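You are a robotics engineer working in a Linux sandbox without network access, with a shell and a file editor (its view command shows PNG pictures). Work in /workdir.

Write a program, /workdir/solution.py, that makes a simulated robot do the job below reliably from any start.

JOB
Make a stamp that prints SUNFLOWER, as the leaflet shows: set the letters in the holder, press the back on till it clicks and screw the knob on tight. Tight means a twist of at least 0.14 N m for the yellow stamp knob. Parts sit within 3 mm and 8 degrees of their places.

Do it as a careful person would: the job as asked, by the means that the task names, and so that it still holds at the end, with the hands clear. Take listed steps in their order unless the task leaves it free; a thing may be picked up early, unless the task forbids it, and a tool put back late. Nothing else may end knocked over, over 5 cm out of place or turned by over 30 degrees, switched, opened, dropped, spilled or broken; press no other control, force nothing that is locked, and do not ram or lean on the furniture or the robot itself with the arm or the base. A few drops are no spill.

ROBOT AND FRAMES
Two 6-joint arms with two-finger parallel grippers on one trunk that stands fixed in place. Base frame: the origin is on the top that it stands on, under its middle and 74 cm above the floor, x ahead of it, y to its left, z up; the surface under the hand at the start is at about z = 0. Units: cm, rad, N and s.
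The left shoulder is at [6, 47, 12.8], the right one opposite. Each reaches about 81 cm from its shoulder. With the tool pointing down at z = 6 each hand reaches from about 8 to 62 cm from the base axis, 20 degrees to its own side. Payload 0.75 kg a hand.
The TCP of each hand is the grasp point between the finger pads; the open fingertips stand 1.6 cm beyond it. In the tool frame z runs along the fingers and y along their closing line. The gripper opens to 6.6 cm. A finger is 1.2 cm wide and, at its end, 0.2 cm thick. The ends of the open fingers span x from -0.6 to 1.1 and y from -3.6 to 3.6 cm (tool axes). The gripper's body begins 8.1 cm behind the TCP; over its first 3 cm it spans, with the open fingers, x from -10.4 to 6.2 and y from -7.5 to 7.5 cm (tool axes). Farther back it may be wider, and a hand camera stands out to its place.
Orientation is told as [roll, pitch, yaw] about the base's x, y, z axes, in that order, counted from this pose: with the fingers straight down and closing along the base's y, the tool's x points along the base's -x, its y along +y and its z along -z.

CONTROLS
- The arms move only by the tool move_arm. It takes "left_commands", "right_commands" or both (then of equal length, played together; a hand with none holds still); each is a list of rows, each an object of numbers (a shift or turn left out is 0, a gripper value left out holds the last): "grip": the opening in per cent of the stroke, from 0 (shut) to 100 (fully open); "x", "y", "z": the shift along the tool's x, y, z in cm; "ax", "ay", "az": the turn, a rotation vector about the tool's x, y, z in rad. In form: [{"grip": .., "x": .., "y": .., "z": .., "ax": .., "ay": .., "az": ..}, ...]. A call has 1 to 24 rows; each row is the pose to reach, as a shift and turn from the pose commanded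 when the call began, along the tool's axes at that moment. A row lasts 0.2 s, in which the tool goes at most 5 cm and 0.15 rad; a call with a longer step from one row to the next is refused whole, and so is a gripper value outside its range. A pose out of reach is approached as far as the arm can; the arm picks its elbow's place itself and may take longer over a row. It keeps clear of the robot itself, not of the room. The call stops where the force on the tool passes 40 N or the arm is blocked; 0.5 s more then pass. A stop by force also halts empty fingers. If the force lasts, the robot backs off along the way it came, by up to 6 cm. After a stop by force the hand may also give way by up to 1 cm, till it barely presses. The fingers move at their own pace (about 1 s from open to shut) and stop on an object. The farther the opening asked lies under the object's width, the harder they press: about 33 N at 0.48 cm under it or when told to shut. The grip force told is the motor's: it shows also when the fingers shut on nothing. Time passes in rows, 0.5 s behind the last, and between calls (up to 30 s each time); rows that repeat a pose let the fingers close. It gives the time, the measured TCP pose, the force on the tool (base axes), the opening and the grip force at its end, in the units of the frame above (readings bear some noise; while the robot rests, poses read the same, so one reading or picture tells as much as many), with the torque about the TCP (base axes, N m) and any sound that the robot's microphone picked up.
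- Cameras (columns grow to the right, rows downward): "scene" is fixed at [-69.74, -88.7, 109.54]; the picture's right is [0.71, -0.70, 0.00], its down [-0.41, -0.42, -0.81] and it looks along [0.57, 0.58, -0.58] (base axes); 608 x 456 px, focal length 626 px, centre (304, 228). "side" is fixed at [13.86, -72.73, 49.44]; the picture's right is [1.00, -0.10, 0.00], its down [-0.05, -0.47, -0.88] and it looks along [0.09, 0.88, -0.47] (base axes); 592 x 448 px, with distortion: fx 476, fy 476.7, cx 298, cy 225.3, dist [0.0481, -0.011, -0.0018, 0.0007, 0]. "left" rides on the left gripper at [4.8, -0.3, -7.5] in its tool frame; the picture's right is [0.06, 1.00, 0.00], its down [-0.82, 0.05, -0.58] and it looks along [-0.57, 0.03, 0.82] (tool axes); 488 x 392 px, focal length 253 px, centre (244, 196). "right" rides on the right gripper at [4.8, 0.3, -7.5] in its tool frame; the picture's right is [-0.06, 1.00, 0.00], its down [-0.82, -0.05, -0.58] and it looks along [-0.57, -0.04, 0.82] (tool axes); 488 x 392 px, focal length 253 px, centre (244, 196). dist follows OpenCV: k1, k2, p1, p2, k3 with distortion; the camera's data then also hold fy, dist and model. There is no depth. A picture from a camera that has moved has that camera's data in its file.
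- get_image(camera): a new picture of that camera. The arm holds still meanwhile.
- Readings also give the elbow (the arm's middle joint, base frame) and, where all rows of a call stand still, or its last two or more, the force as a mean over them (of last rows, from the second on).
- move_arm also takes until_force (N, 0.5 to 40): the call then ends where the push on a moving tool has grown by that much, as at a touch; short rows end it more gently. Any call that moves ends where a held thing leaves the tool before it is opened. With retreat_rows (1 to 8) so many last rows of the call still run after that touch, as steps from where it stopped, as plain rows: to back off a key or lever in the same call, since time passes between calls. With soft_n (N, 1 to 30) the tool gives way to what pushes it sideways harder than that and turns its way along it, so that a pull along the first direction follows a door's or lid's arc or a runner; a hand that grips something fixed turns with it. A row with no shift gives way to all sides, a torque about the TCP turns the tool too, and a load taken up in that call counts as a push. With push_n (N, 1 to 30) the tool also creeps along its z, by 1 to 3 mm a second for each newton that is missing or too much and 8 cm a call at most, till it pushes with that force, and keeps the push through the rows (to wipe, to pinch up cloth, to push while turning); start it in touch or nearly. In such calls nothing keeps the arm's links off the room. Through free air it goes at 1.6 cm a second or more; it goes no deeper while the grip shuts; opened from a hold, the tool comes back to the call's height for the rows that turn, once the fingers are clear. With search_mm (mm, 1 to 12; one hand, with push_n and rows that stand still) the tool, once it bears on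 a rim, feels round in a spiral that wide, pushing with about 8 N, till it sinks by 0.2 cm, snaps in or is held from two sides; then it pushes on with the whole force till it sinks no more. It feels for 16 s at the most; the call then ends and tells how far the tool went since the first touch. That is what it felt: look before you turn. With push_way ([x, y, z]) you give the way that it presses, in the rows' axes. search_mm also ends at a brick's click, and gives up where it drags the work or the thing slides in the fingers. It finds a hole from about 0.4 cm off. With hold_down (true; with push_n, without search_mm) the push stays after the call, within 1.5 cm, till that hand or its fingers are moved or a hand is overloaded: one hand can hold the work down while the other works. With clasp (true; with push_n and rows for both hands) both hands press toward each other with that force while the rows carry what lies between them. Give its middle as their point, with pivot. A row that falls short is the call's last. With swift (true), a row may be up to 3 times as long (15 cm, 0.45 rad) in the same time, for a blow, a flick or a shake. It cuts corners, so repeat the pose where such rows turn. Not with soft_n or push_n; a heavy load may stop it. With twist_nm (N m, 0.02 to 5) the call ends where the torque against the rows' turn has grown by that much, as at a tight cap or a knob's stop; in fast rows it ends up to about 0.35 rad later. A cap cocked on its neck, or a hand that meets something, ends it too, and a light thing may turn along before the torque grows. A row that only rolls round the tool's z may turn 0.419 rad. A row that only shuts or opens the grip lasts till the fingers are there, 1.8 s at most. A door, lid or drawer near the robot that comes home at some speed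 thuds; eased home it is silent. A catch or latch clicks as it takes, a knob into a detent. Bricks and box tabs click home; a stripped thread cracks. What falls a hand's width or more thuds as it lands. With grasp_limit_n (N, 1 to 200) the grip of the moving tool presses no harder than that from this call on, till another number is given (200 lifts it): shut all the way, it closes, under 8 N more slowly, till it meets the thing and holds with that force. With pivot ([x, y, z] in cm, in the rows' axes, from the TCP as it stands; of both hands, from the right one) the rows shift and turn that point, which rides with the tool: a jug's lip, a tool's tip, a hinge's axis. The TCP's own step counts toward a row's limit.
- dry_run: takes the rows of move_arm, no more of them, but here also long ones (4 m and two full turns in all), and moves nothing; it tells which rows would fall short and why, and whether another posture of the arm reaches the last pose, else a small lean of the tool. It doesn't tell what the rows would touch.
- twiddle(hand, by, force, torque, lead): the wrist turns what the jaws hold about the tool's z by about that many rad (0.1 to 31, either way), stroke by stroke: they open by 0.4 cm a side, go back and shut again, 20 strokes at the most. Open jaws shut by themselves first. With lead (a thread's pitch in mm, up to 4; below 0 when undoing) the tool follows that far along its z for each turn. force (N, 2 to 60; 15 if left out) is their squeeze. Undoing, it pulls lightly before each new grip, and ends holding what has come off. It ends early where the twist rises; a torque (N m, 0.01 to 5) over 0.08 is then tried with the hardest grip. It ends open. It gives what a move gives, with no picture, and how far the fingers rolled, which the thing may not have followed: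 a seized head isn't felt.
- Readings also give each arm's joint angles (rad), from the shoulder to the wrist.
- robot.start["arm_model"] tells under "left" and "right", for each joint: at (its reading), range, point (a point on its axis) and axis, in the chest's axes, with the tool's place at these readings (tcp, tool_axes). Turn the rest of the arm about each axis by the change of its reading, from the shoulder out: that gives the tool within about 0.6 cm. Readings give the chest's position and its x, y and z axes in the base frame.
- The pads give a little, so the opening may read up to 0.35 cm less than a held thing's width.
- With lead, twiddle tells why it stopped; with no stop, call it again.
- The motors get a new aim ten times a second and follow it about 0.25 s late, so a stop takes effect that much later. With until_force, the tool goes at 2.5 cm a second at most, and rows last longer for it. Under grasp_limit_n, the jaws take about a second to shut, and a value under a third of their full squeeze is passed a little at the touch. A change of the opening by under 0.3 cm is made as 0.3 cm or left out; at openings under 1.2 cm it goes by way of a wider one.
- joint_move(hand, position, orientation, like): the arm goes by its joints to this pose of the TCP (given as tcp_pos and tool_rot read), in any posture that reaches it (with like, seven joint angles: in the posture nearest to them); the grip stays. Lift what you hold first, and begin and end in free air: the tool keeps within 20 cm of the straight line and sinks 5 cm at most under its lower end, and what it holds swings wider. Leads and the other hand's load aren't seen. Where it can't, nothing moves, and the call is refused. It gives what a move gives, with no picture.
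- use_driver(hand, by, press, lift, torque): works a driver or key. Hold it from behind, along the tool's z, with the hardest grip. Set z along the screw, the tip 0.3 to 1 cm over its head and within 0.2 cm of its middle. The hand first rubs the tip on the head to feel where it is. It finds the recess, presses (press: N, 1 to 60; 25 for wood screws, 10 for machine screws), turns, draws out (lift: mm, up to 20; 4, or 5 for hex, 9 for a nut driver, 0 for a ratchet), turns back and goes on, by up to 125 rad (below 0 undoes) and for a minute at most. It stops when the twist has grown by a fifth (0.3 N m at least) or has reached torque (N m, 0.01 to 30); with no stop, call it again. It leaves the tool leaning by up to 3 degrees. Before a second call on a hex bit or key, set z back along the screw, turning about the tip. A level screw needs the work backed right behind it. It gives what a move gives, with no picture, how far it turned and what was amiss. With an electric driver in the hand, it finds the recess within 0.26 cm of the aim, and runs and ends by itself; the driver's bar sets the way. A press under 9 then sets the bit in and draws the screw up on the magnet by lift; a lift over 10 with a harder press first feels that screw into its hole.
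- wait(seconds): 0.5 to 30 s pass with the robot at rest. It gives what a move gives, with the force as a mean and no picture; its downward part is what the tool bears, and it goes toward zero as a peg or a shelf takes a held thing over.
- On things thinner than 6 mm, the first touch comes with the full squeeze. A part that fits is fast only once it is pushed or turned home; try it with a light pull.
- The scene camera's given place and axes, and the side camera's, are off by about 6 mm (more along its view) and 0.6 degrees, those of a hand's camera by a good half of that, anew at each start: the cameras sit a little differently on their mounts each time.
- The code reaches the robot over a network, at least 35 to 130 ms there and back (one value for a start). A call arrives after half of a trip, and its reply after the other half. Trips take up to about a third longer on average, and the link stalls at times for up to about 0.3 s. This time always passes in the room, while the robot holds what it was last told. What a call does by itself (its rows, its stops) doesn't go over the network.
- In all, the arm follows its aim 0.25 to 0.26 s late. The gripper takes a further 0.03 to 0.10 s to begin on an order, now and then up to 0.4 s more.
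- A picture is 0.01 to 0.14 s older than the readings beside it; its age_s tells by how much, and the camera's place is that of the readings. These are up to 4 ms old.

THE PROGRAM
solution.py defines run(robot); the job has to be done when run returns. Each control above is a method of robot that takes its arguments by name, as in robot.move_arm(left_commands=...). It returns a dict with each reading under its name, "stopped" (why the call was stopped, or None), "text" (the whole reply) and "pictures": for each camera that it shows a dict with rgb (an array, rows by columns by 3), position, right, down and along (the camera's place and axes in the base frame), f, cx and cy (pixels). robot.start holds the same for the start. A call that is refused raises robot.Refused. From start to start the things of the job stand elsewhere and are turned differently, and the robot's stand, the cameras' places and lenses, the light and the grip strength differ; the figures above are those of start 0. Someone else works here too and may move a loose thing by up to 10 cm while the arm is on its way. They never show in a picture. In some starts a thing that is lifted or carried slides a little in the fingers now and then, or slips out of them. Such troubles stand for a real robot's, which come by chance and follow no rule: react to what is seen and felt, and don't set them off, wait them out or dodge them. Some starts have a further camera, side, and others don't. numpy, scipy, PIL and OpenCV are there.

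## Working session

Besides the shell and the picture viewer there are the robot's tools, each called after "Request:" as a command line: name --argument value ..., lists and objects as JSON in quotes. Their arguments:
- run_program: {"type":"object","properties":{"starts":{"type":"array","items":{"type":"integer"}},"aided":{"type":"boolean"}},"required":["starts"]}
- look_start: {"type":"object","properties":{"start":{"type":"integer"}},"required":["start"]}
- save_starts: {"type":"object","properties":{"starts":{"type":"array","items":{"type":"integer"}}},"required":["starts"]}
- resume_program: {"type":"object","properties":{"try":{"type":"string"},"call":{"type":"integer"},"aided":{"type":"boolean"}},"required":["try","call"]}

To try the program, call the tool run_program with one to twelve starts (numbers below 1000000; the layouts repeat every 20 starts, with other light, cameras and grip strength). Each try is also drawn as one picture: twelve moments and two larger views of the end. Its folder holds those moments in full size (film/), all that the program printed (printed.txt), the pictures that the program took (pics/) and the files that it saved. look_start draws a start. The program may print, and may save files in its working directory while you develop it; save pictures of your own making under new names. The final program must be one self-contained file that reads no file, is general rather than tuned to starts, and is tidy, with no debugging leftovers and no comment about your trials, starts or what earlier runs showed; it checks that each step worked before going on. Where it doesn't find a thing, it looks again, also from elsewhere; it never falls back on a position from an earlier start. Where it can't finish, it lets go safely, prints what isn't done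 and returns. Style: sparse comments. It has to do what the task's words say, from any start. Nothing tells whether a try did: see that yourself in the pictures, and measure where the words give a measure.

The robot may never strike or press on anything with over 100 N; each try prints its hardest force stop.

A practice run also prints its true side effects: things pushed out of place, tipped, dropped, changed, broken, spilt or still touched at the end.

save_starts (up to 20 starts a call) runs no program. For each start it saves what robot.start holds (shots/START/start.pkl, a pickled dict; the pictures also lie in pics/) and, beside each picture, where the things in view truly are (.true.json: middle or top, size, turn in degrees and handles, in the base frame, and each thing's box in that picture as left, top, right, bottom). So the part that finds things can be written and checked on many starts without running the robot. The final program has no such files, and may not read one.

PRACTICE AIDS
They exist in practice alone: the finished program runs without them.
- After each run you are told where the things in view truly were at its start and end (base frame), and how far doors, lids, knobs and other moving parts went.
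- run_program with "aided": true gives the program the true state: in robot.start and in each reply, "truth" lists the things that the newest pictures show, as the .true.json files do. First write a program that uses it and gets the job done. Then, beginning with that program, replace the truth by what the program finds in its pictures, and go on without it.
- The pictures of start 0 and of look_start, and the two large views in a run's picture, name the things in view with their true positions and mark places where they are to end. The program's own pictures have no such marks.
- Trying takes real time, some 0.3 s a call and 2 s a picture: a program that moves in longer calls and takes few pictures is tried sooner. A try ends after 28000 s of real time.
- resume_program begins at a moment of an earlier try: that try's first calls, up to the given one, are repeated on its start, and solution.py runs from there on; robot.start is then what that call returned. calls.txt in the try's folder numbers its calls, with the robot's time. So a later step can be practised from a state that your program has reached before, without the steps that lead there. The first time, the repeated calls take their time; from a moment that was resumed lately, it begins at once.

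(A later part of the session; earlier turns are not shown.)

```bash
cd /workdir; cat src/f_find.py src/g_world.py
```

```text
# ---------------------------------------------------------- finding things

def find_board(pictures):
    """The board's pose in the base frame: the rectangle that holds most mat and least table."""
    x, y = np.meshgrid(np.arange(-20, 90, 0.5), np.arange(-80, 80, 0.5))
    votes = np.zeros(x.shape, np.float32)
    for name, picture in pictures.items():
        view = View(picture)
        uv, depth = view.project(np.dstack([x, y, np.full_like(x, MAT_TOP)]))
        vote = sample(view.suits[..., MAT] - view.suits[..., WOOD], uv) * (view.inside(uv) & (depth > 1))
        votes += vote * (0.3 if name in ('left', 'right') else 1)
    best = (-np.inf, None)
    for yaw in np.arange(-20, 21, 2) * DEG:
        M = cv2.getRotationMatrix2D((110, 160), yaw / DEG, 1)
        score = cv2.blur(cv2.warpAffine(votes, M, votes.shape[::-1]), [int(2 * s) + 1 for s in BOARD_SIZE])
        _, top, _, at = cv2.minMaxLoc(score)
        u, v = cv2.invertAffineTransform(M) @ (*at, 1)
        best = max(best, (top * (1 - 0.3 * abs(yaw)), (u / 2 - 20, v / 2 - 80, 0, yaw)))
    return flat(*best[1])


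def draw_glyph(strokes):
    image = np.zeros((200, 200), np.uint8)
    cv2.polylines(image, [np.int32(np.array(s) * [40, -40] + 100) for s in strokes], False, 255, 16)
    return cv2.resize(image, (50, 50), interpolation=cv2.INTER_AREA) / 255


INK = np.array([draw_glyph(strokes) for strokes in GLYPHS.values()])
# Each printed face: its middle, right and up in the peg's frame, and half the letter's height.
PRINTS = (((0, 0, PEG_LENGTH), -EY, EX, 0.325),
          ((-PEG_WIDTH / 2, 0, 3.3), -EY, EZ, 0.41), ((PEG_WIDTH / 2, 0, 3.3), EY, EZ, 0.41))


def read_peg(view, peg, scene):
    """Weighs each letter and quarter turn by the label and the side print."""
    spots = corners(np.linspace(-1.75, 1.75, 15), np.linspace(-1.6, 1.6, 13), [0])[:, :2]
    things = [peg] + [t for t in scene if t is not peg] + view.hand()
    for quarter, (middle, right, up, size) in itertools.product(range(4), PRINTS):
        face = peg.T @ spin(quarter * np.pi / 2 * EZ) @ pose(middle, np.c_[right, up, np.cross(right, up)])
        eye = apply(inv(face), view.T[:3, 3])
        pixels = (view.f / norm(eye)) ** 2 * eye[2] / norm(eye)
        if eye[2] < 0.3 * norm(eye) or pixels < 25:
            continue
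        inner = spots[abs(spots[:, 0]) * size < 0.6]
        uv, depth = view.project(apply(face, np.c_[inner * size, 0 * inner[:, 0]]))
        seen, which, _, _ = view.cast(uv, things)
        clear = view.inside(uv) & (which == 0) & (abs(seen - depth) < 0.1)
        if clear.mean() < 0.7:
            continue
        rays = view.rays(uv[clear, None] + 1.1 * corners((-1, 0, 1), (-1, 0, 1), [0])[:, :2]) @ face[:3, :3]
        at = (eye - rays * eye[2] / rays[..., 2:])[..., :2] / size
        column, row = np.clip(at * [10, -10] + 25, 0, 49).astype(int).transpose(2, 0, 1)
        drawn = np.log(1 - 0.93 * INK[:, row, column].mean(2)) / GAMMA
        trend = np.linalg.qr(np.c_[inner[clear], np.ones(clear.sum())])[0]
        shade = sample(view.colour, uv[clear]).mean(1)
        shade, drawn = shade - trend @ (trend.T @ shade), drawn - drawn @ trend @ trend.T
        depth = np.clip(drawn @ shade / (drawn ** 2).sum(1), 0.6, 1.6)
        left = ((shade - depth[:, None] * drawn) ** 2).mean(1)
        peg.ink[:, quarter] += min(pixels / 10, 12) * np.log(((shade ** 2).mean() + 0.002) / (left + 0.002))


def orient_peg(peg):
    """Turns the peg's frame to the quarter that its print suits best."""
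    letter, quarter = np.unravel_index((peg.ink + (1, 0, 0, 0)).argmax(), peg.ink.shape)
    quarter %= 2 if list(GLYPHS)[letter] in HALF_TURN_ALIKE else 4
    R = spin(quarter * np.pi / 2 * EZ)
    peg.T, peg.ink, peg.doubt = peg.T @ R, np.roll(peg.ink, -quarter, 1), adjoint(R).T @ peg.doubt @ adjoint(R)


SIDES = unit(np.array([(np.cos(2.39996 * i), np.sin(2.39996 * i), z / np.sqrt(1 - z * z))
                       for i, z in enumerate(np.linspace(-0.993, 0.993, 140))]))


@functools.cache
def probes(shape):
    """For each side that the shape may be seen from: points on its edges and faces, with weights."""
    thing, rng, rows = Thing(shape, np.eye(4)), np.random.default_rng(0), []
    view = View({'rgb': np.zeros((4, 4, 3)), 'position': 0 * EZ, 'right': EX, 'down': EY, 'along': EZ,
                 'f': 700, 'cx': 200, 'cy': 200})
    view.size = np.array([400, 400])
    for side in SIDES:
        right = unit(np.cross(side, EZ))
        view.T = pose(shape.middle + 40 * side, np.c_[right, np.cross(-side, right), -side])
        edges = visible_edges(view, thing, [], 2.0)
        chosen = np.linspace(0, len(edges.points) - 1, 40).astype(int)
        uv = rng.uniform(-1, 1, (1500, 2)) * shape.radius * 18 + 200
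        depth, which, stuff, _ = view.cast(uv, [thing])
        count = np.bincount(stuff[which == 0], minlength=ANY + 1) * (np.arange(ANY + 1) != ANY)
        chance = np.cumsum(((which == 0) / np.sqrt(np.maximum(count, 1))[stuff])[np.argsort(stuff)])
        faces = np.argsort(stuff)[np.searchsorted(chance, (np.arange(20) + 0.5) / 20 * chance[-1])]
        rows.append((np.r_[edges.points[chosen], view.T[:3, 3] + view.rays(uv[faces]) * depth[faces, None]],
                     edges.across[chosen] @ view.T[:3, :2].T, stuff[faces], len(edges.points)))
    points, across, stuff, length = map(np.array, zip(*rows))
    return points, across, stuff, np.sqrt(length / length.max())


@functools.lru_cache(1)
def contours(view):
    """Per pixel: the structure tensor of the colours, and whether the fingers leave it free."""
    gx, gy = (cv2.Sobel(view.colour, cv2.CV_32F, *d) / 8 for d in ((1, 0), (0, 1)))
    tensor = cv2.GaussianBlur(np.dstack([(gx * gx).mean(2), (gx * gy).mean(2), (gy * gy).mean(2)]), (0, 0), 0.9)
    free = np.zeros(tensor.shape[:2], np.float32)
    free[2:-2, 2:-2] = 1
    for finger in view.hand():
        for vertices, _ in finger.shape.solids:
            uv = view.project(apply(finger.T, vertices))[0]
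            cv2.fillConvexPoly(free, cv2.convexHull(np.int32(uv.clip(-9999, 9999))), 0)
    return np.dstack([tensor, cv2.erode(free, np.ones((3, 3)))])


def rate(view, shape, poses):
    """How well the picture shows the shape at each of the poses."""
    points, across, stuff, weight = probes(shape)
    D = inv(view.T) @ poses
    R = D[:, :3, :3]
    side = ((-np.einsum('nji,nj->ni', R, D[:, :3, 3]) - shape.middle) @ SIDES.T).argmax(1)
    c = points[side] @ R.transpose(0, 2, 1) + D[:, None, :3, 3]
    rays = c[..., :2] / np.maximum(c[..., 2:], 0.1)
    uv = (rays * view.f + view.centre).clip(-9, 999)
    xx, xy, yy, free = sample(contours(view), uv).transpose(2, 0, 1)
    n = unit((across[side] @ R.transpose(0, 2, 1))[..., :2])
    over = (xx[:, :40] * n[..., 0] ** 2 + 2 * xy[:, :40] * n[..., 0] * n[..., 1] + yy[:, :40] * n[..., 1] ** 2).clip(0)
    strength = (np.sqrt(over) - np.sqrt(((xx + yy)[:, :40] - over).clip(0))).clip(0)
    suit = np.take_along_axis(view.suit(uv[:, 40:]), stuff[side][..., None], 2)[..., 0]
    return (np.c_[strength / (strength + 0.025) - 0.25, suit - 0.65] * free).sum(1) * weight[side]


def hunt(view, shape, poses, shake, rounds):
    """The best pose that comes of rating the given ones and shaking the best of them."""
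    for scale in rounds:
        best = poses[np.argsort(-rate(view, shape, poses))[:25]]
        poses = np.r_[best, shake(np.repeat(best, 24, 0), scale)]
    return poses[rate(view, shape, poses).argmax()]


def guess_pose(view, shape, uv, anchor, stance, rng):
    """Hunts for the shape with the anchor (a middle and a spread) at the pixel, in a stance or in any (None)."""
    eye, n = view.T[:3, 3], 1200 if stance is not None and shape is not BACK else 5000
    seats = SEATS.get(shape, ()) if stance == 0 else ()

    def lowest(poses):
        corner = shape.vertices[(poses[:, 2, :3] @ shape.vertices.T).argmin(1)]
        return np.einsum('nij,nj->ni', poses[:, :3, :3], corner) + poses[:, :3, 3]

    def lower(poses, level):
        ray = poses[:, :3, :3] @ shape.middle + poses[:, :3, 3] - eye
        poses[:, :3, 3] += ray * ((level - lowest(poses)[:, 2]) / np.minimum(ray[:, 2], -1))[:, None]
        return poses

    def supported(poses):
        middle, low = poses[:, :3, :3] @ shape.middle + poses[:, :3, 3], lowest(poses)
        if stance is None:
            return poses[low[:, 2] > ground(low) - 0.01]
        return poses[abs(low[:, 2] - footing(middle, seats)) < 0.01]

    def shake(poses, scale):
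        level, middle = lowest(poses)[:, 2], poses[:, :3, :3] @ shape.middle + poses[:, :3, 3]
        angles = rng.normal(size=(len(poses), 3)) * scale * 0.3
        moved = poses @ turns(angles / shape.levers) if stance is None else turns(angles * EZ / shape.radius) @ poses
        moved[:, :3, 3] = middle + rng.normal(size=middle.shape) * 0.15 * scale - moved[:, :3, :3] @ shape.middle
        return supported(lower(moved, level))

    level = rng.choice(sorted({0, MAT_TOP, *(seat[2] for seat in seats)}), n)
    poses = turns(rng.uniform(0, 2 * np.pi, (n, 1)) * EZ)
    if stance is not None:
        poses = poses @ spin(stance * EY)
    elif shape is BACK:
        rolls = np.where(rng.random((n, 1)) < 0.6, rng.normal(size=(n, 1)) * 0.2, rng.uniform(0, np.pi, (n, 1)))
        poses = poses @ turns(rng.normal(size=(n, 1)) * rng.choice([0.06, 0.2], (n, 1)) * EX) @ turns(rolls * EY)
    else:
        rolls = rng.normal(size=(n, 1)) * rng.choice([0.03, 0.4], (n, 1))
        poses = poses @ turns(rng.uniform(0, 2.3, (n, 1)) * EY) @ turns(rolls * EZ)
    if stance is None:
        level = np.where(rng.random(n) < 0.7, level, rng.choice([REST_Z, RACK_Z, RIM_Z, POST_Z, PIN_Z], n))
    held = np.einsum('nij,nj->ni', poses[:, :3, :3], anchor[0] + rng.uniform(-1, 1, (n, 3)) * anchor[1])
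    height = level + held[:, 2] - lowest(poses)[:, 2]
    poses[:, :3, 3] = view.at_height(uv, height[:, None]) - held
    poses = supported(poses)
    rounds = (1, 0.6, 0.35) if stance is not None else (1.5, 1, 1, 0.6, 0.6, 0.35)
    return hunt(view, shape, poses, shake, rounds) if len(poses) else None


def blobs(view, mask, height, least, most):
    """Middles of the mask's patches whose area, seen at that height, lies between least and most."""
    _, _, stats, middles = cv2.connectedComponentsWithStats(np.uint8(mask & (contours(view)[..., 3] > 0)))
    far = view.project(view.at_height(middles[1:], height))[1]
    area = stats[1:, cv2.CC_STAT_AREA] * (far / view.f) ** 2
    return middles[1:][(area > least) & (area < most) & (stats[1:, cv2.CC_STAT_AREA] > 2)]


def seeds(view, rng):
    """Pixels at which a part may show: the pixel, the part's shape, the stuff seen, its anchor and its stances."""
    red, green, blue = view.colour.transpose(2, 0, 1)
    white = np.uint8((abs(red - blue) < 0.19) & (abs(red - green) < 0.11) & (green > 4.6))
    for step in (cv2.MORPH_CLOSE, cv2.MORPH_OPEN):
        white = cv2.morphologyEx(white, step, np.ones((3, 3)))
    for uv in blobs(view, white > 0, 5, 0.7, 5.5):
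        yield uv, PEG, WHITE, ((0, 0, PEG_LENGTH), (0.25, 0.25, 0)), (0, np.pi / 2, None)
    for uv in blobs(view, green - blue > 0.75, 3.5, 2, 20):
        yield uv, KNOB, YELLOW, ((0, 0, 2.6), (0.6, 0.6, 0.6)), (0, np.pi / 2, np.pi, None)
    rows, columns = np.nonzero(cv2.erode(np.uint8(view.suits[..., BROWN] > 0.8), np.ones((7, 7))))
    for i in rng.permutation(len(rows))[:25]:
        uv = np.array([columns[i], rows[i]], float)
        yield uv, BACK, BROWN, ((0, 0, 0.7), (1.1, 9.5, 0.4)), (0, None, np.pi / 2, ON_ITS_STUD)
    redness = red - green
    for uv in blobs(view, (redness > 0.3) & (redness > cv2.blur(redness, (13, 13)) + 0.12), 1.5, 0.04, 2):
        yield uv, PEG, RED, ((0, 0, 0.1), (0.5, 0.5, 0.1)), (np.pi / 2, 0, np.pi, None)


# --------------------------------------------------------------- the world

NEAR = 26


def centred(grip, shape):
    """The pose in the tool's frame nearest to grip at which both pads lie flat on the shape."""
    closing = grip[1, :3]
    k = abs(closing).argmax()
    normal = unit(closing * (1, 1, 0)) if shape is KNOB and k < 2 else np.sign(closing[k]) * np.eye(3)[k]
    grip = pose(EZ) @ spin(np.cross(grip[:3, :3] @ normal, EY)) @ pose(-EZ) @ grip
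    return pose(-apply(grip, shape.middle) * EY) @ grip


class World:
    """What the hand cameras have shown of the table."""

    def __init__(self, robot):
        self.robot, self.rng = robot, np.random.default_rng(0)
        self.base = inv(find_board(robot.start['pictures']))
        self.arms = [Arm(robot, side, self.base) for side in ('left', 'right')]
        self.board, self.holder = Thing(BOARD, np.eye(4)), Thing(HOLDER, HOLDER_HOME)
        self.leaflet = Thing(LEAFLET, np.eye(4))
        self.parts, self.hints = [], []
        self.cells = corners(np.arange(-33, 22, 3), np.arange(-48, 49, 3), [2])
        self.unseen = 1.0 * (abs(self.cells[:, :2] - (-4.5, 0)) < (19, 38)).all(1)
        for arm in self.arms:
            self.look(arm, robot.start['pictures'][arm.side])

    def things(self):
        return [self.board, self.holder] + self.parts

    def furniture(self, arm):
        shift = pose(arm.errors[6:])
        return [self.leaflet, Thing(TRUNK, shift @ self.base), Thing(SHOULDER, shift @ arm.stand)]

    def ceiling(self):
        """The height above which a hand and its load pass over everything."""
        standing = [t for t in self.things() if all(t is not arm.load for arm in self.arms)]
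        return max(t.heights().max() for t in standing) + 1.3

    def lose(self, part):
        """Forgets a part, and marks the table around it for another search."""
        self.parts.remove(part)
        self.unseen += 3 * np.exp(-0.5 * (norm((self.cells - part.middle())[:, :2], axis=1) / 7) ** 2)

    def look(self, arm, picture=None):
        view = View(picture or self.robot.get_image(camera=arm.side)['pictures'][arm.side])
        view.fingers = fingers_at(inv(arm.mount), arm.width)
        if self.locate(arm, view):
            self.discover(view)
            for part in self.parts:
                if part.shape is PEG and not part.fitted:
                    read_peg(view, part, self.things())
                    if part is not arm.load:
                        orient_peg(part)
            uv, depth = view.project(self.cells)
            clear = view.cast(uv, self.things())[0] > depth - 1
            self.unseen *= 1 - sight(arm, view.T[None], self.cells, EZ, 34)[0] * np.where(clear, 0.95, 0.5)
        return view

    def locate(self, arm, view):
        """Fits the camera, then each known part, then all together. Returns whether the picture made sense."""
        expected, J, covariance = arm.expected_camera()
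        camera = (view, expected, np.linalg.inv(covariance))
        fixed = [(view, t, self.things()) for t in (self.board, self.holder)]
        vague = np.trace(covariance[:3, :3])
        for widen in (1, 4, 16):
            view.T = expected
            if vague > 0.3 or widen > 1:
                view.T = search_pose(view, self.board, covariance * widen, self.rng)
            self.carry(arm, view)
            reaches = (8, 5, 3, 2) if vague * widen > 0.1 else (4, 2.5)
            share, count = align([(view, expected, camera[2] / widen)], fixed, reaches)[1][0]
            if share > 0.35 or count < 40 * share:
                break
        else:
            view.T = expected
            self.carry(arm, view)
            return False
        self.carry(arm, view)
        holder = self.holder.T
        movers = [camera, (self.holder, HOLDER_HOME, sigmas((0.05, 0.05, 0.01), (0.1, 0.4, 0.3)))]
        movers += filter(None, [self.track(view, part) for part in list(self.parts) if part is not arm.load])
        H, shares = align(movers, [(view, t, self.things()) for t in [self.board] + [m[0] for m in movers[1:]]], (2, 1.5))
        doubts = np.linalg.inv(H)
        for i, (part, _, _) in enumerate(movers[2:], 2):
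            part.doubt = doubts[6 * i:6 * i + 6, 6 * i:6 * i + 6]
            self.land(view, part)
        if shares[1, 1] < 25:
            self.holder.T = holder
        arm.learn(view.T, expected, J, covariance, shares[0, 1] > 60)
        if arm.load:
            self.track_load(arm, view)
        return True

    def land(self, view, part):
        """Slides a part in a free pose along the line of sight, out of the ground or down onto what bears it."""
        if not part.resting:
            points, ray = apply(part.T, part.shape.vertices), unit(part.middle() - view.T[:3, 3])
            afloat = max(min(part.distance(t) for t in self.things() if t is not part), 0)
            drop = min((points[:, 2] - ground(points)).min(), afloat)
            part.T = pose(ray * np.clip(drop / max(-ray[2], 0.5), -0.5, 0.5)) @ part.T

    def carry(self, arm, view):
        if arm.load:
            arm.load.T = view.T @ inv(arm.mount) @ arm.grip

    def refit(self, view, part, doubt, astray):
        """Fits a part near its pose or, failing that, farther astray. Returns the share found and the prior used."""
        def shake(poses, scale):
            return poses @ nudges(self.rng.multivariate_normal(np.zeros(6), astray * scale ** 2, len(poses)))

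        start, results = part.T, []
        for prior in (doubt, doubt + astray):
            if results:
                part.T = hunt(view, part.shape, shake(np.tile(start, (1500, 1, 1)), 1), shake, (0.4, 0.2, 0.1))
            mover = (part, part.T, np.linalg.inv(prior))
            share, count = align([mover], [(view, part, self.things())], (3, 2, 1.5))[1][0]
            results.append((share * min(count / 8, 1) - 0.1 * len(results), part.T, mover))
            if results[-1][0] > 0.7:
                break
        share, part.T, mover = max(results, key=lambda result: result[0])
        return share, mover

    def track(self, view, part):
        uv, depth = view.project(part.middle())
        if not view.inside(uv, -part.shape.radius * view.f / max(depth, 1)):
            return None
        expected = len(visible_edges(view, part, self.things(), 3.0).points)
        if expected < 14:
            return None
        before = part.T
        drift = part.drift(0.02 if part.fitted else 0.1)
        share, mover = self.refit(view, part, part.doubt + drift, 16 * drift + 4 * part.doubt)
        distance = norm(part.middle() - view.T[:3, 3])
        if not part.fitted and (self.contrast(view, part) < -0.5 or self.lacks_stud(view, part)):
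            share = 0
        if share > 0.5 and (distance < 17 and expected >= 50 or self.pinned(view, part)):
            part.nearest = min(part.nearest, distance)
            return mover
        part.T = before
        if expected >= 25 and share < (0.2 if part.fitted else 0.4):
            self.lose(part)
        return None

    def pinned(self, view, part):
        """Whether the picture by itself tells where the part is."""
        edges = visible_edges(view, part, self.things(), 3.0)
        marks = find_marks(view, part, edges, 1.5)
        residual, _, J = misfit(view, part, marks)
        loose = part.drift(2) + part.doubt
        doubt = np.linalg.inv(J.T * trust(residual, marks, 1.5) @ J / PIXEL_SIGMA ** 2 + np.linalg.inv(loose))
        return np.trace(doubt[:3, :3]) < 0.3 ** 2

    def track_load(self, arm, view):
        part = arm.load
        arm.grip = centred(arm.grip, part.shape)
        self.carry(arm, view)
        A = adjoint(inv(arm.grip) @ pose(EZ))
        doubt, astray = (A @ np.linalg.inv(sigmas((shift, 0.02, shift), (0.5, angle, 0.5))) @ A.T
                         for shift, angle in ((0.12, 2), (0.5, 15)))
        share, _ = self.refit(view, part, doubt, astray)
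        arm.grip_seen = share > 0.45
        if arm.grip_seen:
            arm.grip = arm.mount @ inv(view.T) @ part.T
        self.carry(arm, view)

    def discover(self, view):
        backs = 0
        for uv, shape, stuff, anchor, stances in seeds(view, self.rng):
            around = uv + 1.5 * corners((-1, 0, 1), (-1, 0, 1), [0])[:, :2]
            _, which, seen, _ = view.cast(around, self.things() + [self.leaflet])
            twins = [part for part in self.parts if part.shape is shape and shape is not PEG]
            if ((which < 0) | (which > 1) | (which == 1) & (seen == ANY) | (seen == BROWN) & (stuff in (RED, BROWN))).any():
                continue
            backs += shape is BACK
            if shape is BACK and (backs > 2 or self.holder.shape is STAMP) or any(a.load in twins for a in self.arms):
                continue
            part = self.identify(view, shape, uv, anchor, stances)
            if part:
                self.parts = [p for p in self.parts if p not in twins] + [part]
                self.land(view, part)

    def identify(self, view, shape, uv, anchor, stances):
        """The part that explains a seed, if one does. Likelier stances are favoured."""
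        found = []
        for rank, stance in enumerate(stances):
            T = guess_pose(view, shape, uv, anchor, stance, self.rng)
            if T is None or norm(self.cells[:, :2] - T[:2, 3], axis=1).min() > 3:
                continue
            part = Thing(shape, T, stance is not None and shape is not BACK)
            prior = (part, T, np.linalg.inv(part.drift(0.5)))
            H, [(share, count)] = align([prior], [(view, part, self.things())], (3, 2, 1.5))
            part.doubt, part.nearest = np.linalg.inv(H), norm(part.middle() - view.T[:3, 3])
            score = rate(view, shape, part.T[None])[0]
            apart = min(part.distance(t) for t in self.things())
            fits = (share > 0.65 and count >= 14 and score > 12 and apart > -0.3
                    and (self.contrast(view, part) > -0.35 if part.resting else apart < 0.5 and self.plausible(view, part)))
            found.append((fits, score + 10 * share - 2.5 * min(rank, 2), part))
            if fits and share > 0.8 and part.resting:
                break
        fits, merit, part = max(found, key=lambda entry: entry[:2], default=(False, 0, None))
        if not fits and merit > 10 and all(norm(part.middle() - p) > 3 for _, _, p in self.hints):
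            self.hints.append((merit, shape, part.middle()))
        return part if fits else None

    def plausible(self, view, part):
        """A part in a free pose has to be near, above the ground, and suit the colours better than what is behind."""
        points = apply(part.T, part.shape.vertices)
        near = part.nearest < NEAR and view.inside(view.project(part.middle())[0])
        return ((points[:, 2] > ground(points) - 0.3).all() and (near or part.shape is BACK and part.T[2, 2] > 0.85)
                and self.contrast(view, part, 0.5) > 0.1 and not self.lacks_stud(view, part))

    def lacks_stud(self, view, part):
        """Whether a back's stud should show in the picture and does not."""
        if part.shape is not BACK:
            return False
        uv, depth = view.project(apply(part.T, spread(BACK_THICKNESS * EZ, STUD_TOP * EZ, 0.1)))
        _, which, stuff, _ = view.cast(uv, [part] + [t for t in self.things() if t is not part] + view.hand())
        due = (which == 0) & (stuff == YELLOW) & view.inside(uv, 12) & (depth > 1) & (depth < NEAR - 3)
        if due.sum() < 4:
            return False
        around = np.ones((2 * int(0.6 * view.f / depth.mean()) + 1,) * 2)
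        return sample(cv2.dilate(view.suits[..., YELLOW].copy(), around), uv[due]).max() < 0.1

    def contrast(self, view, part, on_wood=0):
        """How much better the colours suit the part than what is behind it."""
        points = apply(part.T, part.shape.vertices)
        uv = view.project(self.rng.dirichlet(np.full(len(points), 0.1), 200) @ points)[0]
        others = [t for t in self.things() if t is not part] + view.hand()
        (_, which, stuff, _), behind = view.cast(uv, [part] + others), view.cast(uv, others)[2]
        suits, rows = view.suit(uv), np.nonzero((which == 0) & view.inside(uv))[0]
        gain = suits[rows, stuff[rows]] - np.where(behind[rows] == WOOD, on_wood, suits[rows, behind[rows]])
        return gain.sum() / max(len(rows), 50)


def sight(arm, cameras, points, normals, near):
    """How well the arm's camera, at each of its poses, would show each point; near is the distance wanted."""
    lens = arm.lens
    rays = points - cameras[:, None, :3, 3]
    c = rays @ cameras[:, :3, :3]
    uv = (c[..., :2] / np.maximum(c[..., 2:], 0.1) * lens.f + lens.centre).clip(-9, 999)
    facing = -(unit(rays) * normals).sum(2)
    return sample(arm.window, uv) * ramp(norm(rays, axis=2), near + 4, near - 6) * ramp(facing, 0.2, 0.7)
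```

```bash
cd /workdir; cat src/h_plan.py
```

```text
# ---------------------------------------------------------------- planning

LIFT = 7.0
QUARTERS = np.arange(4) * np.pi / 2
TWELFTHS = np.arange(12) * np.pi / 6
Grasp = namedtuple('Grasp', 'T width cost final held', defaults=[None])


def make_grasps():
    """Per shape: tool poses in its frame, its width there, whether it can be fitted when so held, and the
    tool's pose once the grip has turned it, if it does."""
    def at(z, yaw, tilt, depth, aside=-0.3):
        return tool_at(z * EZ, yaw, tilt * DEG) @ pose((aside, 0, depth - 1.6))

    tilts = range(-135, 136, 15)
    pegs = [Grasp(at(3.35 if abs(tilt) < 60 else 3, yaw, tilt, depth), PEG_WIDTH, 0.5 - depth,
                  abs(np.sin(yaw)) > 0.9 and -30 <= tilt <= 15)
            for yaw, tilt, depth in itertools.product(QUARTERS, tilts, (0.5, 0.25, 0))]
    pegs += [Grasp(pose((0, 0, PEG_LENGTH / 2)) @ spin(yaw * EZ) @ spin(side * np.pi / 2 * EX) @ at(0, flip, 0, 0.45),
                   PEG_LENGTH, 2, False) for yaw, side, flip in itertools.product(QUARTERS, [1], (0, np.pi))]
    backs = [Grasp(pose((0, y, 0)) @ at(0.3, yaw, tilt, depth), BACK_WIDTH, abs(y) + 20 * depth ** 2,
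                   y == 0 and abs(tilt) < 20)
             for yaw, tilt, depth, y in itertools.product(QUARTERS[1::2], range(-30, 31, 15), (0, -0.15, -0.35), (0, -2, 2))]
    for side, yaw, tilt, y, askew in itertools.product((-90, 90), QUARTERS[1::2], (-30, -15, 0, 15), (-2, 2), (0, -25, 25)):
        T, held = (pose((0, y, BACK_THICKNESS / 2)) @ spin(roll * DEG * EY) @ at(0, yaw, tilt, 0) for roll in (side + askew, side))
        backs.append(Grasp(T, BACK_THICKNESS, abs(askew) / 8, False, held))
    knobs = [Grasp(at(2.4, yaw, tilt, depth, 0), KNOB_WIDTH, 1.1 - depth, tilt == 0)
             for yaw, tilt, depth in itertools.product(TWELFTHS, tilts, (1.1, 0.6))]
    return {PEG: pegs, BACK: backs, KNOB: knobs}


GRASPS = make_grasps()
HAND_POINTS = np.vstack([f.vertices + (0, s * 1.5, 0) for s, f in FINGERS.items()] + [PALM.vertices])


def span(grasp, untouched=True):
    """The opening that just goes round the part."""
    askew = norm(gap(grasp.T, grasp.held)[3:]) if untouched and grasp.held is not None else 0
    return grasp.width + BACK_WIDTH * np.sin(askew)


def approach(tool):
    """The poses by which the hand comes to a grip from straight above: a slanting hand goes along its pads last."""
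    closing = tool[:3, 1]
    return [pose(2.2 * unit(EZ - closing[2] * closing)) @ tool] * int(abs(closing[2]) > 0.2) + [tool]


def strain(arm, tools, exact=False):
    """How awkward the tool poses are for the arm; infinite where it cannot reach them and lift from them."""
    q, slack = arm.solve(tools)
    slack = np.minimum(slack, arm.solve(raised(tools, LIFT))[1])
    pitch = np.arcsin(tools[:, 2, 0].clip(-1, 1))
    cost = ((pitch + 10 * DEG) / (30 * DEG)) ** 2 + 8 * tools[:, 2, 1] ** 2 + 12 * np.maximum(0.3 - slack, 0)
    stretch = 30 * np.maximum(1.05 - q[:, 2], 0) * exact
    return np.where(slack > 0.06, cost + stretch + 0.1 * abs(q[:, 5]), np.inf)


def clearance(world, arm, tool, width, part):
    """The room left around the hand, beyond the margins that its body needs."""
    others = [t for t in world.things() if t is not part]
    fingers = [finger for T in approach(tool) for finger in fingers_at(T, width)]
    palms = [Thing(PALM, T) for T in approach(tool)]
    return min(min(finger.distance(t) for finger in fingers for t in others),
               min(palm.distance(t) for palm in palms for t in others) - 0.6,
               min(body.distance(t) for body in fingers + palms for t in world.furniture(arm)) - 1.2)


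def room(world, part, T):
    """How far the part, put down at T, would be from all else."""
    others = [Thing(FITTINGS, np.eye(4)), world.leaflet] + [t for t in world.things()[1:] if t is not part]
    return min(Thing(part.shape, T).distance(t) for t in others)


def stopovers(world, part, around=(0, 0)):
    """Free poses on the mat at which a part may be put down. An overturned back is let go so that it tips flat."""
    stances, poses = [np.eye(4)], []
    if part.T[2, 2] < 0.85:
        lying = ([spin(roll * DEG * EY) for roll in (-45, 45)] if part.shape is BACK
                 else [spin(np.pi / 2 * EY) @ spin(roll * EZ) for roll in QUARTERS])
        stances.append(max(lying, key=lambda T: T[2, :3] @ part.T[2, :3]))
    for _ in range(1000):
        x, y = np.clip(around + world.rng.normal(size=2) * (7, 10), (-13, -33), (11, 33))
        for stance in stances:
            T = spin(world.rng.uniform(0, 2 * np.pi) * EZ) @ stance
            T[:3, 3] = (x, y, MAT_TOP) - apply(T, part.shape.middle) * (1, 1, 0) - apply(T, part.shape.vertices)[:, 2].min() * EZ
            if room(world, part, T) > 2.5:
                poses.append(T)
        if len(poses) >= 200:
            break
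    return poses


def plan(world, part, targets):
    """The first leg of the cheapest way to a target: the arm, the grasp, and a stopover or the target's index."""
    found = cheapest(world, part, [], targets)
    if not found or found[0] > 6:
        found = cheapest(world, part, stopovers(world, part), targets) or found
    return found and found[1:]


def cheapest(world, part, stops, targets):
    grasps, poses = GRASPS[part.shape], np.array([part.T] + stops + targets)
    first = 1 + len(stops)
    tools = poses[:, None] @ np.array([g.T if g.held is None else g.held for g in grasps])
    tools[0] = part.T @ np.array([g.T for g in grasps])
    low = tools[..., 2, :3] @ HAND_POINTS.T + tools[..., 2, 3:]
    usable = (tools[..., 2, 2] < -0.45) & (low.min(2) > ground(tools[..., :3, 3]) - 0.3)
    usable[first:] &= [g.final for g in grasps]
    cost = np.full(usable.shape + (2,), np.inf)
    for a, arm in enumerate(world.arms):
        cost[usable, a] = strain(arm, tools[usable], np.nonzero(usable)[0] >= first)
    cost[:first] += np.array([g.cost for g in grasps])[:, None]
    cost[1:first] += 3 * (poses[1:first, 2, 2] < 0.9)[:, None, None]
    checked = set()
    for _ in range(400):
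        # Per number of legs left: the cost of arriving anywhere with each grasp and arm, and of going on from there.
        arrivals, left = [], np.where(np.arange(len(poses)) < first, np.inf, 0)
        for _ in range(3 if stops else 1):
            arrivals.append(cost + left[:, None, None])
            left = np.minimum(left, (cost + arrivals[-1].min(0)).min((1, 2)) + 3)
        if np.isinf(left[0]):
            return None
        at, legs = 0, []
        while at < first:
            arrival = arrivals.pop()
            g, a = np.unravel_index((cost[at] + arrival.min(0)).argmin(), cost.shape[1:])
            legs.append((at, arrival[:, g, a].argmin(), g, a))
            at = legs[-1][1]
        fresh = {(p, g, a) for *ends, g, a in legs for p in ends} - checked
        if not fresh:
            _, to, g, a = legs[0]
            return left[0], world.arms[a], grasps[g], poses[to] if to < first else None, to - first
        checked |= fresh
        for p, g, a in fresh:
            free = clearance(world, world.arms[a], tools[p, g], span(grasps[g], p == 0) + 0.7, part)
            cost[p, g, a] += 6 * max(0.3 - free, 0) if free > 0.08 else np.inf
    return None


def route(world, arm, goal):
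    """Joint readings from here to the goal, bowed upward or outward as far as it takes to pass clear."""
    held = [(arm.load.shape, arm.grip)] if arm.load else []
    bodies = [(f.shape, f.T) for f in fingers_at(np.eye(4), arm.width)] + [(PALM, np.eye(4))] + held
    points = np.vstack([apply(T, shape.vertices) for shape, T in bodies])
    floor = min(world.ceiling(), *(apply(arm.tool(q), points)[:, 2].min() for q in (arm.q, goal))) - 0.3
    middle = (arm.q + goal) / 2
    inward = unit(np.array([-5, 25 * arm.sign, 0]) - arm.tool(middle)[:3, 3] * (1, 1, 0))
    for up, aside in sorted(itertools.product((0, 2, 5, 9, 14), (0, 5, 10, 18)), key=sum):
        q, slack = arm.solve((pose(up * EZ + aside * inward) @ arm.tool(middle))[None])
        bow = wrap(q[0] - middle) if up or aside else np.zeros(6)
        t = eased(int(np.max((abs(goal - arm.q) + 2.5 * abs(bow)) / JOINT_STEP)) + 1)[:, None]
        path = arm.q + (goal - arm.q) * t + 4 * t * (1 - t) * bow
        tools = [arm.tool(q) for q in path]
        if (arm.slack(path).min() > 0 or not (up or aside)) \
                and min(apply(T, points)[:, 2].min() for T in tools) > floor \
                and all(Thing(shape, tool @ T).distance(t) > 1 for tool in tools[1:-2:2] for shape, T in bodies
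                        for t in world.furniture(arm)):
            return list(path)
    return None


def viewpoints(world, points, normals, weights, near):
    """Arms and joint readings from which the points show well, best first, with what they would gain."""
    rng, n, found = world.rng, 1500, []
    for arm in world.arms:
        tools = (turns(rng.uniform(-np.pi, np.pi, (n, 1)) * EZ) @ pose(R=DOWN)
                 @ turns((rng.normal(size=(n, 3)) * (10, 18, 0)).clip(-40, 40) * DEG))
        rays = unit(np.c_[rng.uniform(-0.5, 0.5, n), rng.uniform(-0.6, 0, n), np.ones(n)])
        seen = apply(arm.mount, rays * near * rng.uniform(0.6, 0.95, (n, 1)))
        aims = points[rng.choice(len(points), n, p=weights / weights.sum())]
        tools[:, :3, 3] = aims - np.einsum('nij,nj->ni', tools[:, :3, :3], seen)
        q, slack = arm.solve(tools)
        good = (slack > 0.1) & ((tools[:, 2, :3] @ HAND_POINTS.T).min(1) + tools[:, 2, 3] > world.ceiling() + 0.5)
        gain = sight(arm, tools[good] @ arm.mount, points, normals, near) @ weights
        rows = (abs(q[good] - arm.q) / JOINT_STEP).max(1)
        found += [(g / (1 + r / 60), g, arm, T) for g, r, T in zip(gain, rows, tools[good])]
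    for _, gain, arm, T in sorted(found, key=lambda entry: -entry[0])[:200]:
        if clearance(world, arm, T, STROKE, None) > 1:
            yield gain, arm, T
```

```bash
cd /workdir; cat src/i_job.py
```

```text
# ----------------------------------------------------------------- the job

SLOT_DEPTH = RIM_Z - NECK_LENGTH - SEATED_Z
ROLL_END = 2.8
TIGHT = 0.33
KNOB_HOLD = inv(tool_at(2.9 * EZ, 0))


class Job:
    def __init__(self, robot):
        self.world = World(robot)
        self.tight = False

    # Moving and looking

    def travel(self, arm, T, grip=None):
        for other in self.world.arms:
            if other is not arm:
                self.park(other)
        self.swing(arm, T, grip)

    def swing(self, arm, T, grip=None):
        if not arm.synced:
            arm.sync()
        goal = arm.joints(T)
        path = route(self.world, arm, goal)
        if path is None:
            path = route(self.world, arm, arm.joints(self.world.base @ tool_at((34, 28 * arm.sign, 24), 0)))
            if path is not None:
                arm.swing(path)
                path = route(self.world, arm, goal)
        if path is None:
            raise Setback('no clear way for the arm')
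        arm.swing(path, grip)

    def park(self, arm):
        T = self.world.base @ tool_at((34, 50 * arm.sign, 26), 0)
        if norm(arm.tool()[:3, 3] - T[:3, 3]) > 6:
            self.swing(arm, T)

    def above(self, arm, T):
        """T, raised till the hand and its load are over everything."""
        T = T if arm.load else approach(T)[0]
        return raised(T, max(self.world.ceiling() - self.lowest(arm, T), 0))

    def lowest(self, arm, T):
        points = HAND_POINTS if not arm.load else np.r_[HAND_POINTS, apply(arm.grip, arm.load.shape.vertices)]
        return apply(T, points)[:, 2].min()

    def rise(self, arm):
        T = arm.tool()
        if self.lowest(arm, T) < self.world.ceiling() - 0.2:
            arm.line(*[] if arm.load else approach(T)[:-1], self.above(arm, T))

    def view(self, points, normals, weights, near, least):
        """Takes the most telling picture of the points, unless it would gain less than least."""
        for gain, arm, T in itertools.islice(viewpoints(self.world, points, normals, weights, near), 1):
            if gain >= least:
                self.travel(arm, T, STROKE)
                self.world.look(arm)
                return True
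        return False

    def scan(self, least):
        world = self.world
        return self.view(world.cells, EZ, world.unseen + 1e-6, 34, least)

    def inspect(self, part):
        part.inspections += 1
        points = apply(part.T, [part.shape.middle, (0, 0, part.shape.vertices[:, 2].max())])
        self.view(points, np.array([EZ, part.T[:3, 2]]), np.array([1.0, 2.0]), 20, 0)

    def find(self, shape, letter=None):
        """The part, seen well enough to go for it. Looks closer, then farther afield, till it is."""
        world = self.world
        for _ in range(30):
            parts = [p for p in world.parts if p.shape is shape and not p.fitted]
            if letter:
                parts = sorted((p for p in parts if p.lead(letter) > -SURE), key=lambda p: -p.lead(letter))
            for part in parts:
                plain = part.resting and part.T[2, 2] > 0.9
                known = not letter or part.reads(letter) or not plain and part.lead(letter) > SURE
                if known and (plain or part.nearest < 22):
                    return part
            unclear = [p for p in parts if p.inspections < 3]
            hints = sorted((h for h in world.hints if h[1] is shape), key=lambda h: -h[0])
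            if unclear:
                self.inspect(unclear[0])
            elif self.scan(8):
                continue
            elif hints:
                point = hints[0][2]
                if all(norm(p.middle() - point) > 2 for p in world.parts):
                    self.view(point[None], EZ, np.ones(1), 20, 0)
                world.hints = [h for h in world.hints if norm(h[2] - point) > 3]
            elif not self.scan(2):
                world.unseen += 0.6
                for part in world.parts:
                    part.inspections = 0
        raise Setback('it was not found')

    # Picking up and putting down

    def pick(self, arm, part, grasp, letter):
        world = self.world

        def recheck(planned):
            world.look(arm)
            change = gap(planned, part.T @ grasp.T)
            if part not in world.parts or norm(change[:3]) > 1.5 or norm(change[3:]) > 0.3:
                raise Setback('it is not where it was seen')
            if letter and part.lead(letter) < SURE:
                raise Setback('from close by the peg reads otherwise')
            return part.T @ grasp.T

        T = part.T @ grasp.T
        opening = next((span(grasp) + more for more in (1.4, 1.0)
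                        if clearance(world, arm, T, span(grasp) + more, part) > 0.25), span(grasp) + 0.7)
        arm.synced = False
        self.travel(arm, self.above(arm, T), opening)
        T = recheck(T)
        if clearance(world, arm, T, opening, part) < 0.03:
            raise Setback('there is no room for the fingers')
        astray = norm((arm.tool() - self.above(arm, T))[:2, 3]) > 0.25
        arm.line(*[self.above(arm, T)] * int(astray), *approach(raised(T, 0.1)), step=1)
        T = recheck(T)
        if norm((arm.tool() - T)[:3, 3]) > 0.7:
            world.lose(part)
            raise Setback('the fingers did not get round it')
        arm.settle(T, 0.08, 0.12, 3)
        arm.shut()
        if not grasp.width - 0.45 < arm.width < span(grasp) + 0.15:
            arm.open(opening)
            world.lose(part)
            raise Setback('the grip missed it')
        arm.load, arm.grip = part, centred(inv(arm.tool()) @ part.T, part.shape)
        self.rise(arm)
        self.watch(arm)

    def watch(self, arm):
        """Looks at the load and what lies under it."""
        self.world.look(arm)
        if arm.width < 0.8:
            raise Setback('it slipped out')

    def release(self, arm, T, slide=0):
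        arm.open(min(arm.width + 0.9, STROKE))
        arm.load.expect(T, slide)
        arm.load = None
        self.rise(arm)
        self.world.look(arm)

    def put_down(self, arm, T):
        part = arm.load
        self.travel(arm, self.above(arm, T @ inv(arm.grip)))
        self.watch(arm)
        if room(self.world, part, T) < 0.8 or clearance(self.world, arm, T @ inv(arm.grip), arm.width + 0.9, part) < 0:
            raise Setback('the place to put it down is not free')
        arm.line(raised(T, 0.6) @ inv(arm.grip), step=1.2)
        self.watch(arm)
        arm.line(raised(T, -0.08) @ inv(arm.grip), step=0.25, hold=1)
        self.release(arm, T)

    def recover(self):
        """Leaves both hands empty and clear of the table."""
        world = self.world
        for arm in world.arms:
            if arm.load:
                arm.shut()
                if arm.width < 0.8:
                    arm.load.T = arm.tool() @ arm.grip
                    world.lose(arm.load)
                    arm.load = None
            self.rise(arm)
            if arm.load:
                self.watch(arm)
                self.put_down(arm, self.nearest_stop(arm))

    def nearest_stop(self, arm):
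        part, here = arm.load, arm.tool()
        stops = np.array(stopovers(self.world, part, here[:2, 3]))
        tools = stops @ inv(arm.grip)
        cost = strain(arm, tools) + norm(tools[:, :3, 3] - here[:3, 3], axis=1) / 10 + 3 * (stops[:, 2, 2] < 0.9)
        for i in np.argsort(cost):
            if np.isfinite(cost[i]) and clearance(self.world, arm, tools[i], arm.width + 0.9, part) > 0.05:
                return stops[i]
        raise Setback('there is no place to put it down')

    def fetch(self, shape, letter, targets):
        """Gets the part into a hand that can fit it, by stopovers if need be. Returns the arm and the target."""
        for _ in range(5):
            part = self.find(shape, letter)
            leg = plan(self.world, part, [self.world.holder.T @ T for T in targets])
            if not leg:
                self.inspect(part)
                raise Setback('no way was found to grip and place it')
            arm, grasp, stop, index = leg
            self.pick(arm, part, grasp, letter)
            if stop is None:
                return arm, targets[index]
            self.put_down(arm, stop)
        raise Setback('it cannot be brought within reach')

    # Fitting

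    def lower(self, arm, target, height, across):
        """Brings the load to that height over its target (a function of nothing) and squarely above it."""
        def tool():
            return raised(target(), height) @ inv(arm.grip)

        astray = norm((arm.tool() - tool())[:2, 3]) > 0.15
        arm.line(*[raised(tool(), arm.tool()[2, 3] - tool()[2, 3])] * int(astray), tool(), step=0.8)
        self.watch(arm)
        if not arm.grip_seen or abs(self.height(arm, target) - height - 0.3) > 1:
            raise Setback('it has shifted in the fingers')
        arm.settle(tool(), across, 0.15)

    def height(self, arm, target):
        return (arm.tool() @ arm.grip - target())[2, 3]

    def hover(self, arm, target):
        self.travel(arm, self.above(arm, target() @ inv(arm.grip)))
        self.watch(arm)
        if clearance(self.world, arm, raised(target(), 0.4) @ inv(arm.grip), arm.width + 0.7, arm.load) < 0:
            raise Setback('there is no room for the fingers')

    def feel_in(self, arm, target, order, enough):
        """Pushes the load down to the ordered height, circling where it bears on a rim. Returns whether it went in."""
        def tool(x=0, y=0):
            return pose((x, y, order)) @ target() @ inv(arm.grip)

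        arm.line(tool(), step=0.25, hold=1)
        for radius in (0.12, 0.22):
            if self.height(arm, target) >= enough:
                circle = [tool(radius * np.cos(a), radius * np.sin(a)) for a in TWELFTHS]
                arm.follow([arm.joints(T) for T in circle + [tool()]])
        return self.height(arm, target) < enough

    def target(self, place):
        return lambda: self.world.holder.T @ place

    def rests_at(self, part, place):
        miss = gap(self.world.holder.T @ place, part.T)
        return part in self.world.parts and norm(miss[:2]) < 0.3 and abs(miss[2]) < 0.3 and norm(miss[3:]) < 8 * DEG

    def unset_slots(self):
        taken = [p.T[1, 3] for p in self.world.parts if p.fitted]
        return [slot for slot, y in enumerate(SLOT_Y) if all(abs(y - other) > 0.5 for other in taken)]

    def set_letter(self, slot):
        letter = WORD[slot]
        places = [flat(0, SLOT_Y[slot], SEATED_Z, yaw) for yaw in (0, np.pi)[:1 + (letter in HALF_TURN_ALIKE)]]
        peg = self.find(PEG, letter)
        if not any(self.rests_at(peg, place) for place in places):
            arm, place = self.fetch(PEG, letter, places)
            peg = arm.load
            if not peg.reads(letter):
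                raise Setback('it is not sure which way round the peg is')
            self.insert_peg(arm, self.target(place))
        place = next((place for place in places if self.rests_at(peg, place)), None)
        if place is None or not peg.reads(letter):
            raise Setback('it is not down in its slot')
        peg.expect(self.world.holder.T @ place)
        peg.fitted = True

    def insert_peg(self, arm, target):
        self.hover(arm, target)
        self.lower(arm, target, PEG_LENGTH + 0.3, 0.15)
        for _ in range(3):
            self.lower(arm, target, SLOT_DEPTH + 1.2, 0.08)
            necked = raised(target(), SLOT_DEPTH + 0.3) @ inv(arm.grip)
            arm.line(necked, step=0.35)
            arm.settle(necked, 0.05, 0.2)
            if self.feel_in(arm, target, SLOT_DEPTH - 0.55, SLOT_DEPTH - 0.25):
                arm.line(raised(target(), 0.3) @ inv(arm.grip), step=0.3)
                return self.release(arm, target(), 0.25)
        raise Setback('it does not go in')

    def press_back(self):
        world = self.world
        arm, place = self.fetch(BACK, None, [flat(0, 0, POST_Z, yaw) for yaw in (0, np.pi)])
        target, arm.clicked = self.target(place), False
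        self.hover(arm, target)
        if self.unset_slots():
            raise Setback('a letter has left its slot')
        try:
            for _ in range(3):
                self.lower(arm, target, PIN_Z - POST_Z + 0.35, 0.05)
                if self.feel_in(arm, target, 0.1, 0.55):
                    self.press(arm)
                if arm.clicked:
                    return
            raise Setback('it does not click home')
        finally:
            if arm.clicked:
                world.holder.shape = STAMP
                world.parts = [p for p in world.parts if not p.fitted and p is not arm.load]
                self.release(arm, target())

    def press(self, arm):
        for force in (8, 14, 19, 23, 27, 30, 32):
            if not arm.clicked:
                arm.bear(force)
        arm.bear(10)
        arm.bear(0)

    def knob_height(self, knob):
        """How far the knob, which has to be on the stud, still stands above the back; None where it is not."""
        D = inv(self.world.holder.T) @ knob.T
        height = D[2, 3] - STUD_FOOT
        if knob in self.world.parts and norm(D[:2, 3]) < 0.45 and D[2, 2] > 0.97 and -0.5 < height < 1.2:
            return np.clip(height, 0, 0.75)
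        return None

    def wound_back(self, arm, hold):
        """The knob's place on the back at which the wrist has its whole stroke before it."""
        tool = self.world.holder.T @ pose(STUD_FOOT * EZ) @ inv(hold)
        return flat(0, 0, STUD_FOOT, arm.solve(tool[None])[0][0, 5] + ROLL_END)

    def start_knob(self):
        arm, _ = self.fetch(KNOB, None, [flat(0, 0, STUD_FOOT, yaw) for yaw in TWELFTHS])
        knob, target = arm.load, self.target(self.wound_back(arm, arm.grip))
        self.hover(arm, target)
        self.lower(arm, target, STUD_TOP - BACK_THICKNESS + 0.35, 0.04)
        for height in np.arange(0.75, 0.1, -0.15):
            arm.line(raised(target(), height) @ inv(arm.grip), hold=1)
            if self.height(arm, target) > height + 0.15:
                break
        try:
            self.stroke(arm)
        finally:
            self.release(arm, raised(target(), 0.55), 0.2)
        return knob

    def screw_knob(self):
        world = self.world
        knob = self.find(KNOB)
        if self.knob_height(knob) is None:
            knob = self.start_knob()
        arm = min(world.arms, key=lambda a: norm(a.tool()[:3, 3] - knob.middle()))
        target = self.target(self.wound_back(arm, KNOB_HOLD))

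        def tool():
            height = self.knob_height(knob)
            if height is None:
                raise Setback('it is not on the stud')
            knob.expect(raised(target(), height), 0.15)
            return knob.T @ inv(KNOB_HOLD)

        self.travel(arm, self.above(arm, tool()), KNOB_WIDTH + 1.2)
        world.look(arm)
        arm.line(self.above(arm, tool()), tool(), step=0.8)
        stiff = False
        for _ in range(14):
            world.look(arm)
            arm.settle(tool(), 0.08, 0.2)
            try:
                if stiff and self.tighten(arm):
                    break
                stiff = self.stroke(arm)
            finally:
                arm.open(KNOB_WIDTH + 1.2)
            arm.settle(raised(arm.tool(), (tool() - arm.tool())[2, 3]), 0.3, 0.3, 2)
            arm.roll(-ROLL_END - arm.q[5])
        else:
            raise Setback('it does not get tight')
        self.rise(arm)
        world.look(arm)
        height = self.knob_height(knob)
        if height is None or height > 0.35:
            raise Setback('it has not come down on the back')
        self.tight = True

    def stroke(self, arm):
        """Turns the knob with a light grip. Returns whether it became stiff."""
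        arm.shut(15)
        return bool(arm.roll(ROLL_END - arm.q[5], 0.08, 0.25, twist_nm=0.09))

    def tighten(self, arm):
        arm.shut()
        for _ in range(40):
            arm.roll(0.015 if arm.wrench()[5] > 0.1 else 0.04)
            if arm.wrench()[5] > TIGHT:
                return True
        return False

    # The whole job

    def open_steps(self):
        """What can be done next, by what is lacking till it is."""
        if self.world.holder.shape is STAMP:
            return {} if self.tight else {'the knob is not tight': self.screw_knob}
        letters = {f'the letter {WORD[slot]} is not set': functools.partial(self.set_letter, slot)
                   for slot in self.unset_slots()}
        return letters or {'the back is not on': self.press_back}

    def make(self):
        failures = Counter()
        while steps := self.open_steps():
            lack = min(steps, key=lambda step: failures[step] // 3)
            if failures[lack] >= 12:
                print('Not done:', ', '.join(steps) + '; the steps after that were left out.')
                return
            try:
                self.recover()
                steps[lack]()
            except Setback as why:
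                print(f'Setback while {lack}: {why}')
                failures[lack] += 1

    def withdraw(self):
        for _ in range(4):
            with contextlib.suppress(Setback):
                self.recover()
                for arm in self.world.arms:
                    self.park(arm)
                return
        print('Not done: the hands could not be drawn back.')


def run(robot):
    job = Job(robot)
    try:
        job.make()
    finally:
        job.withdraw()
```

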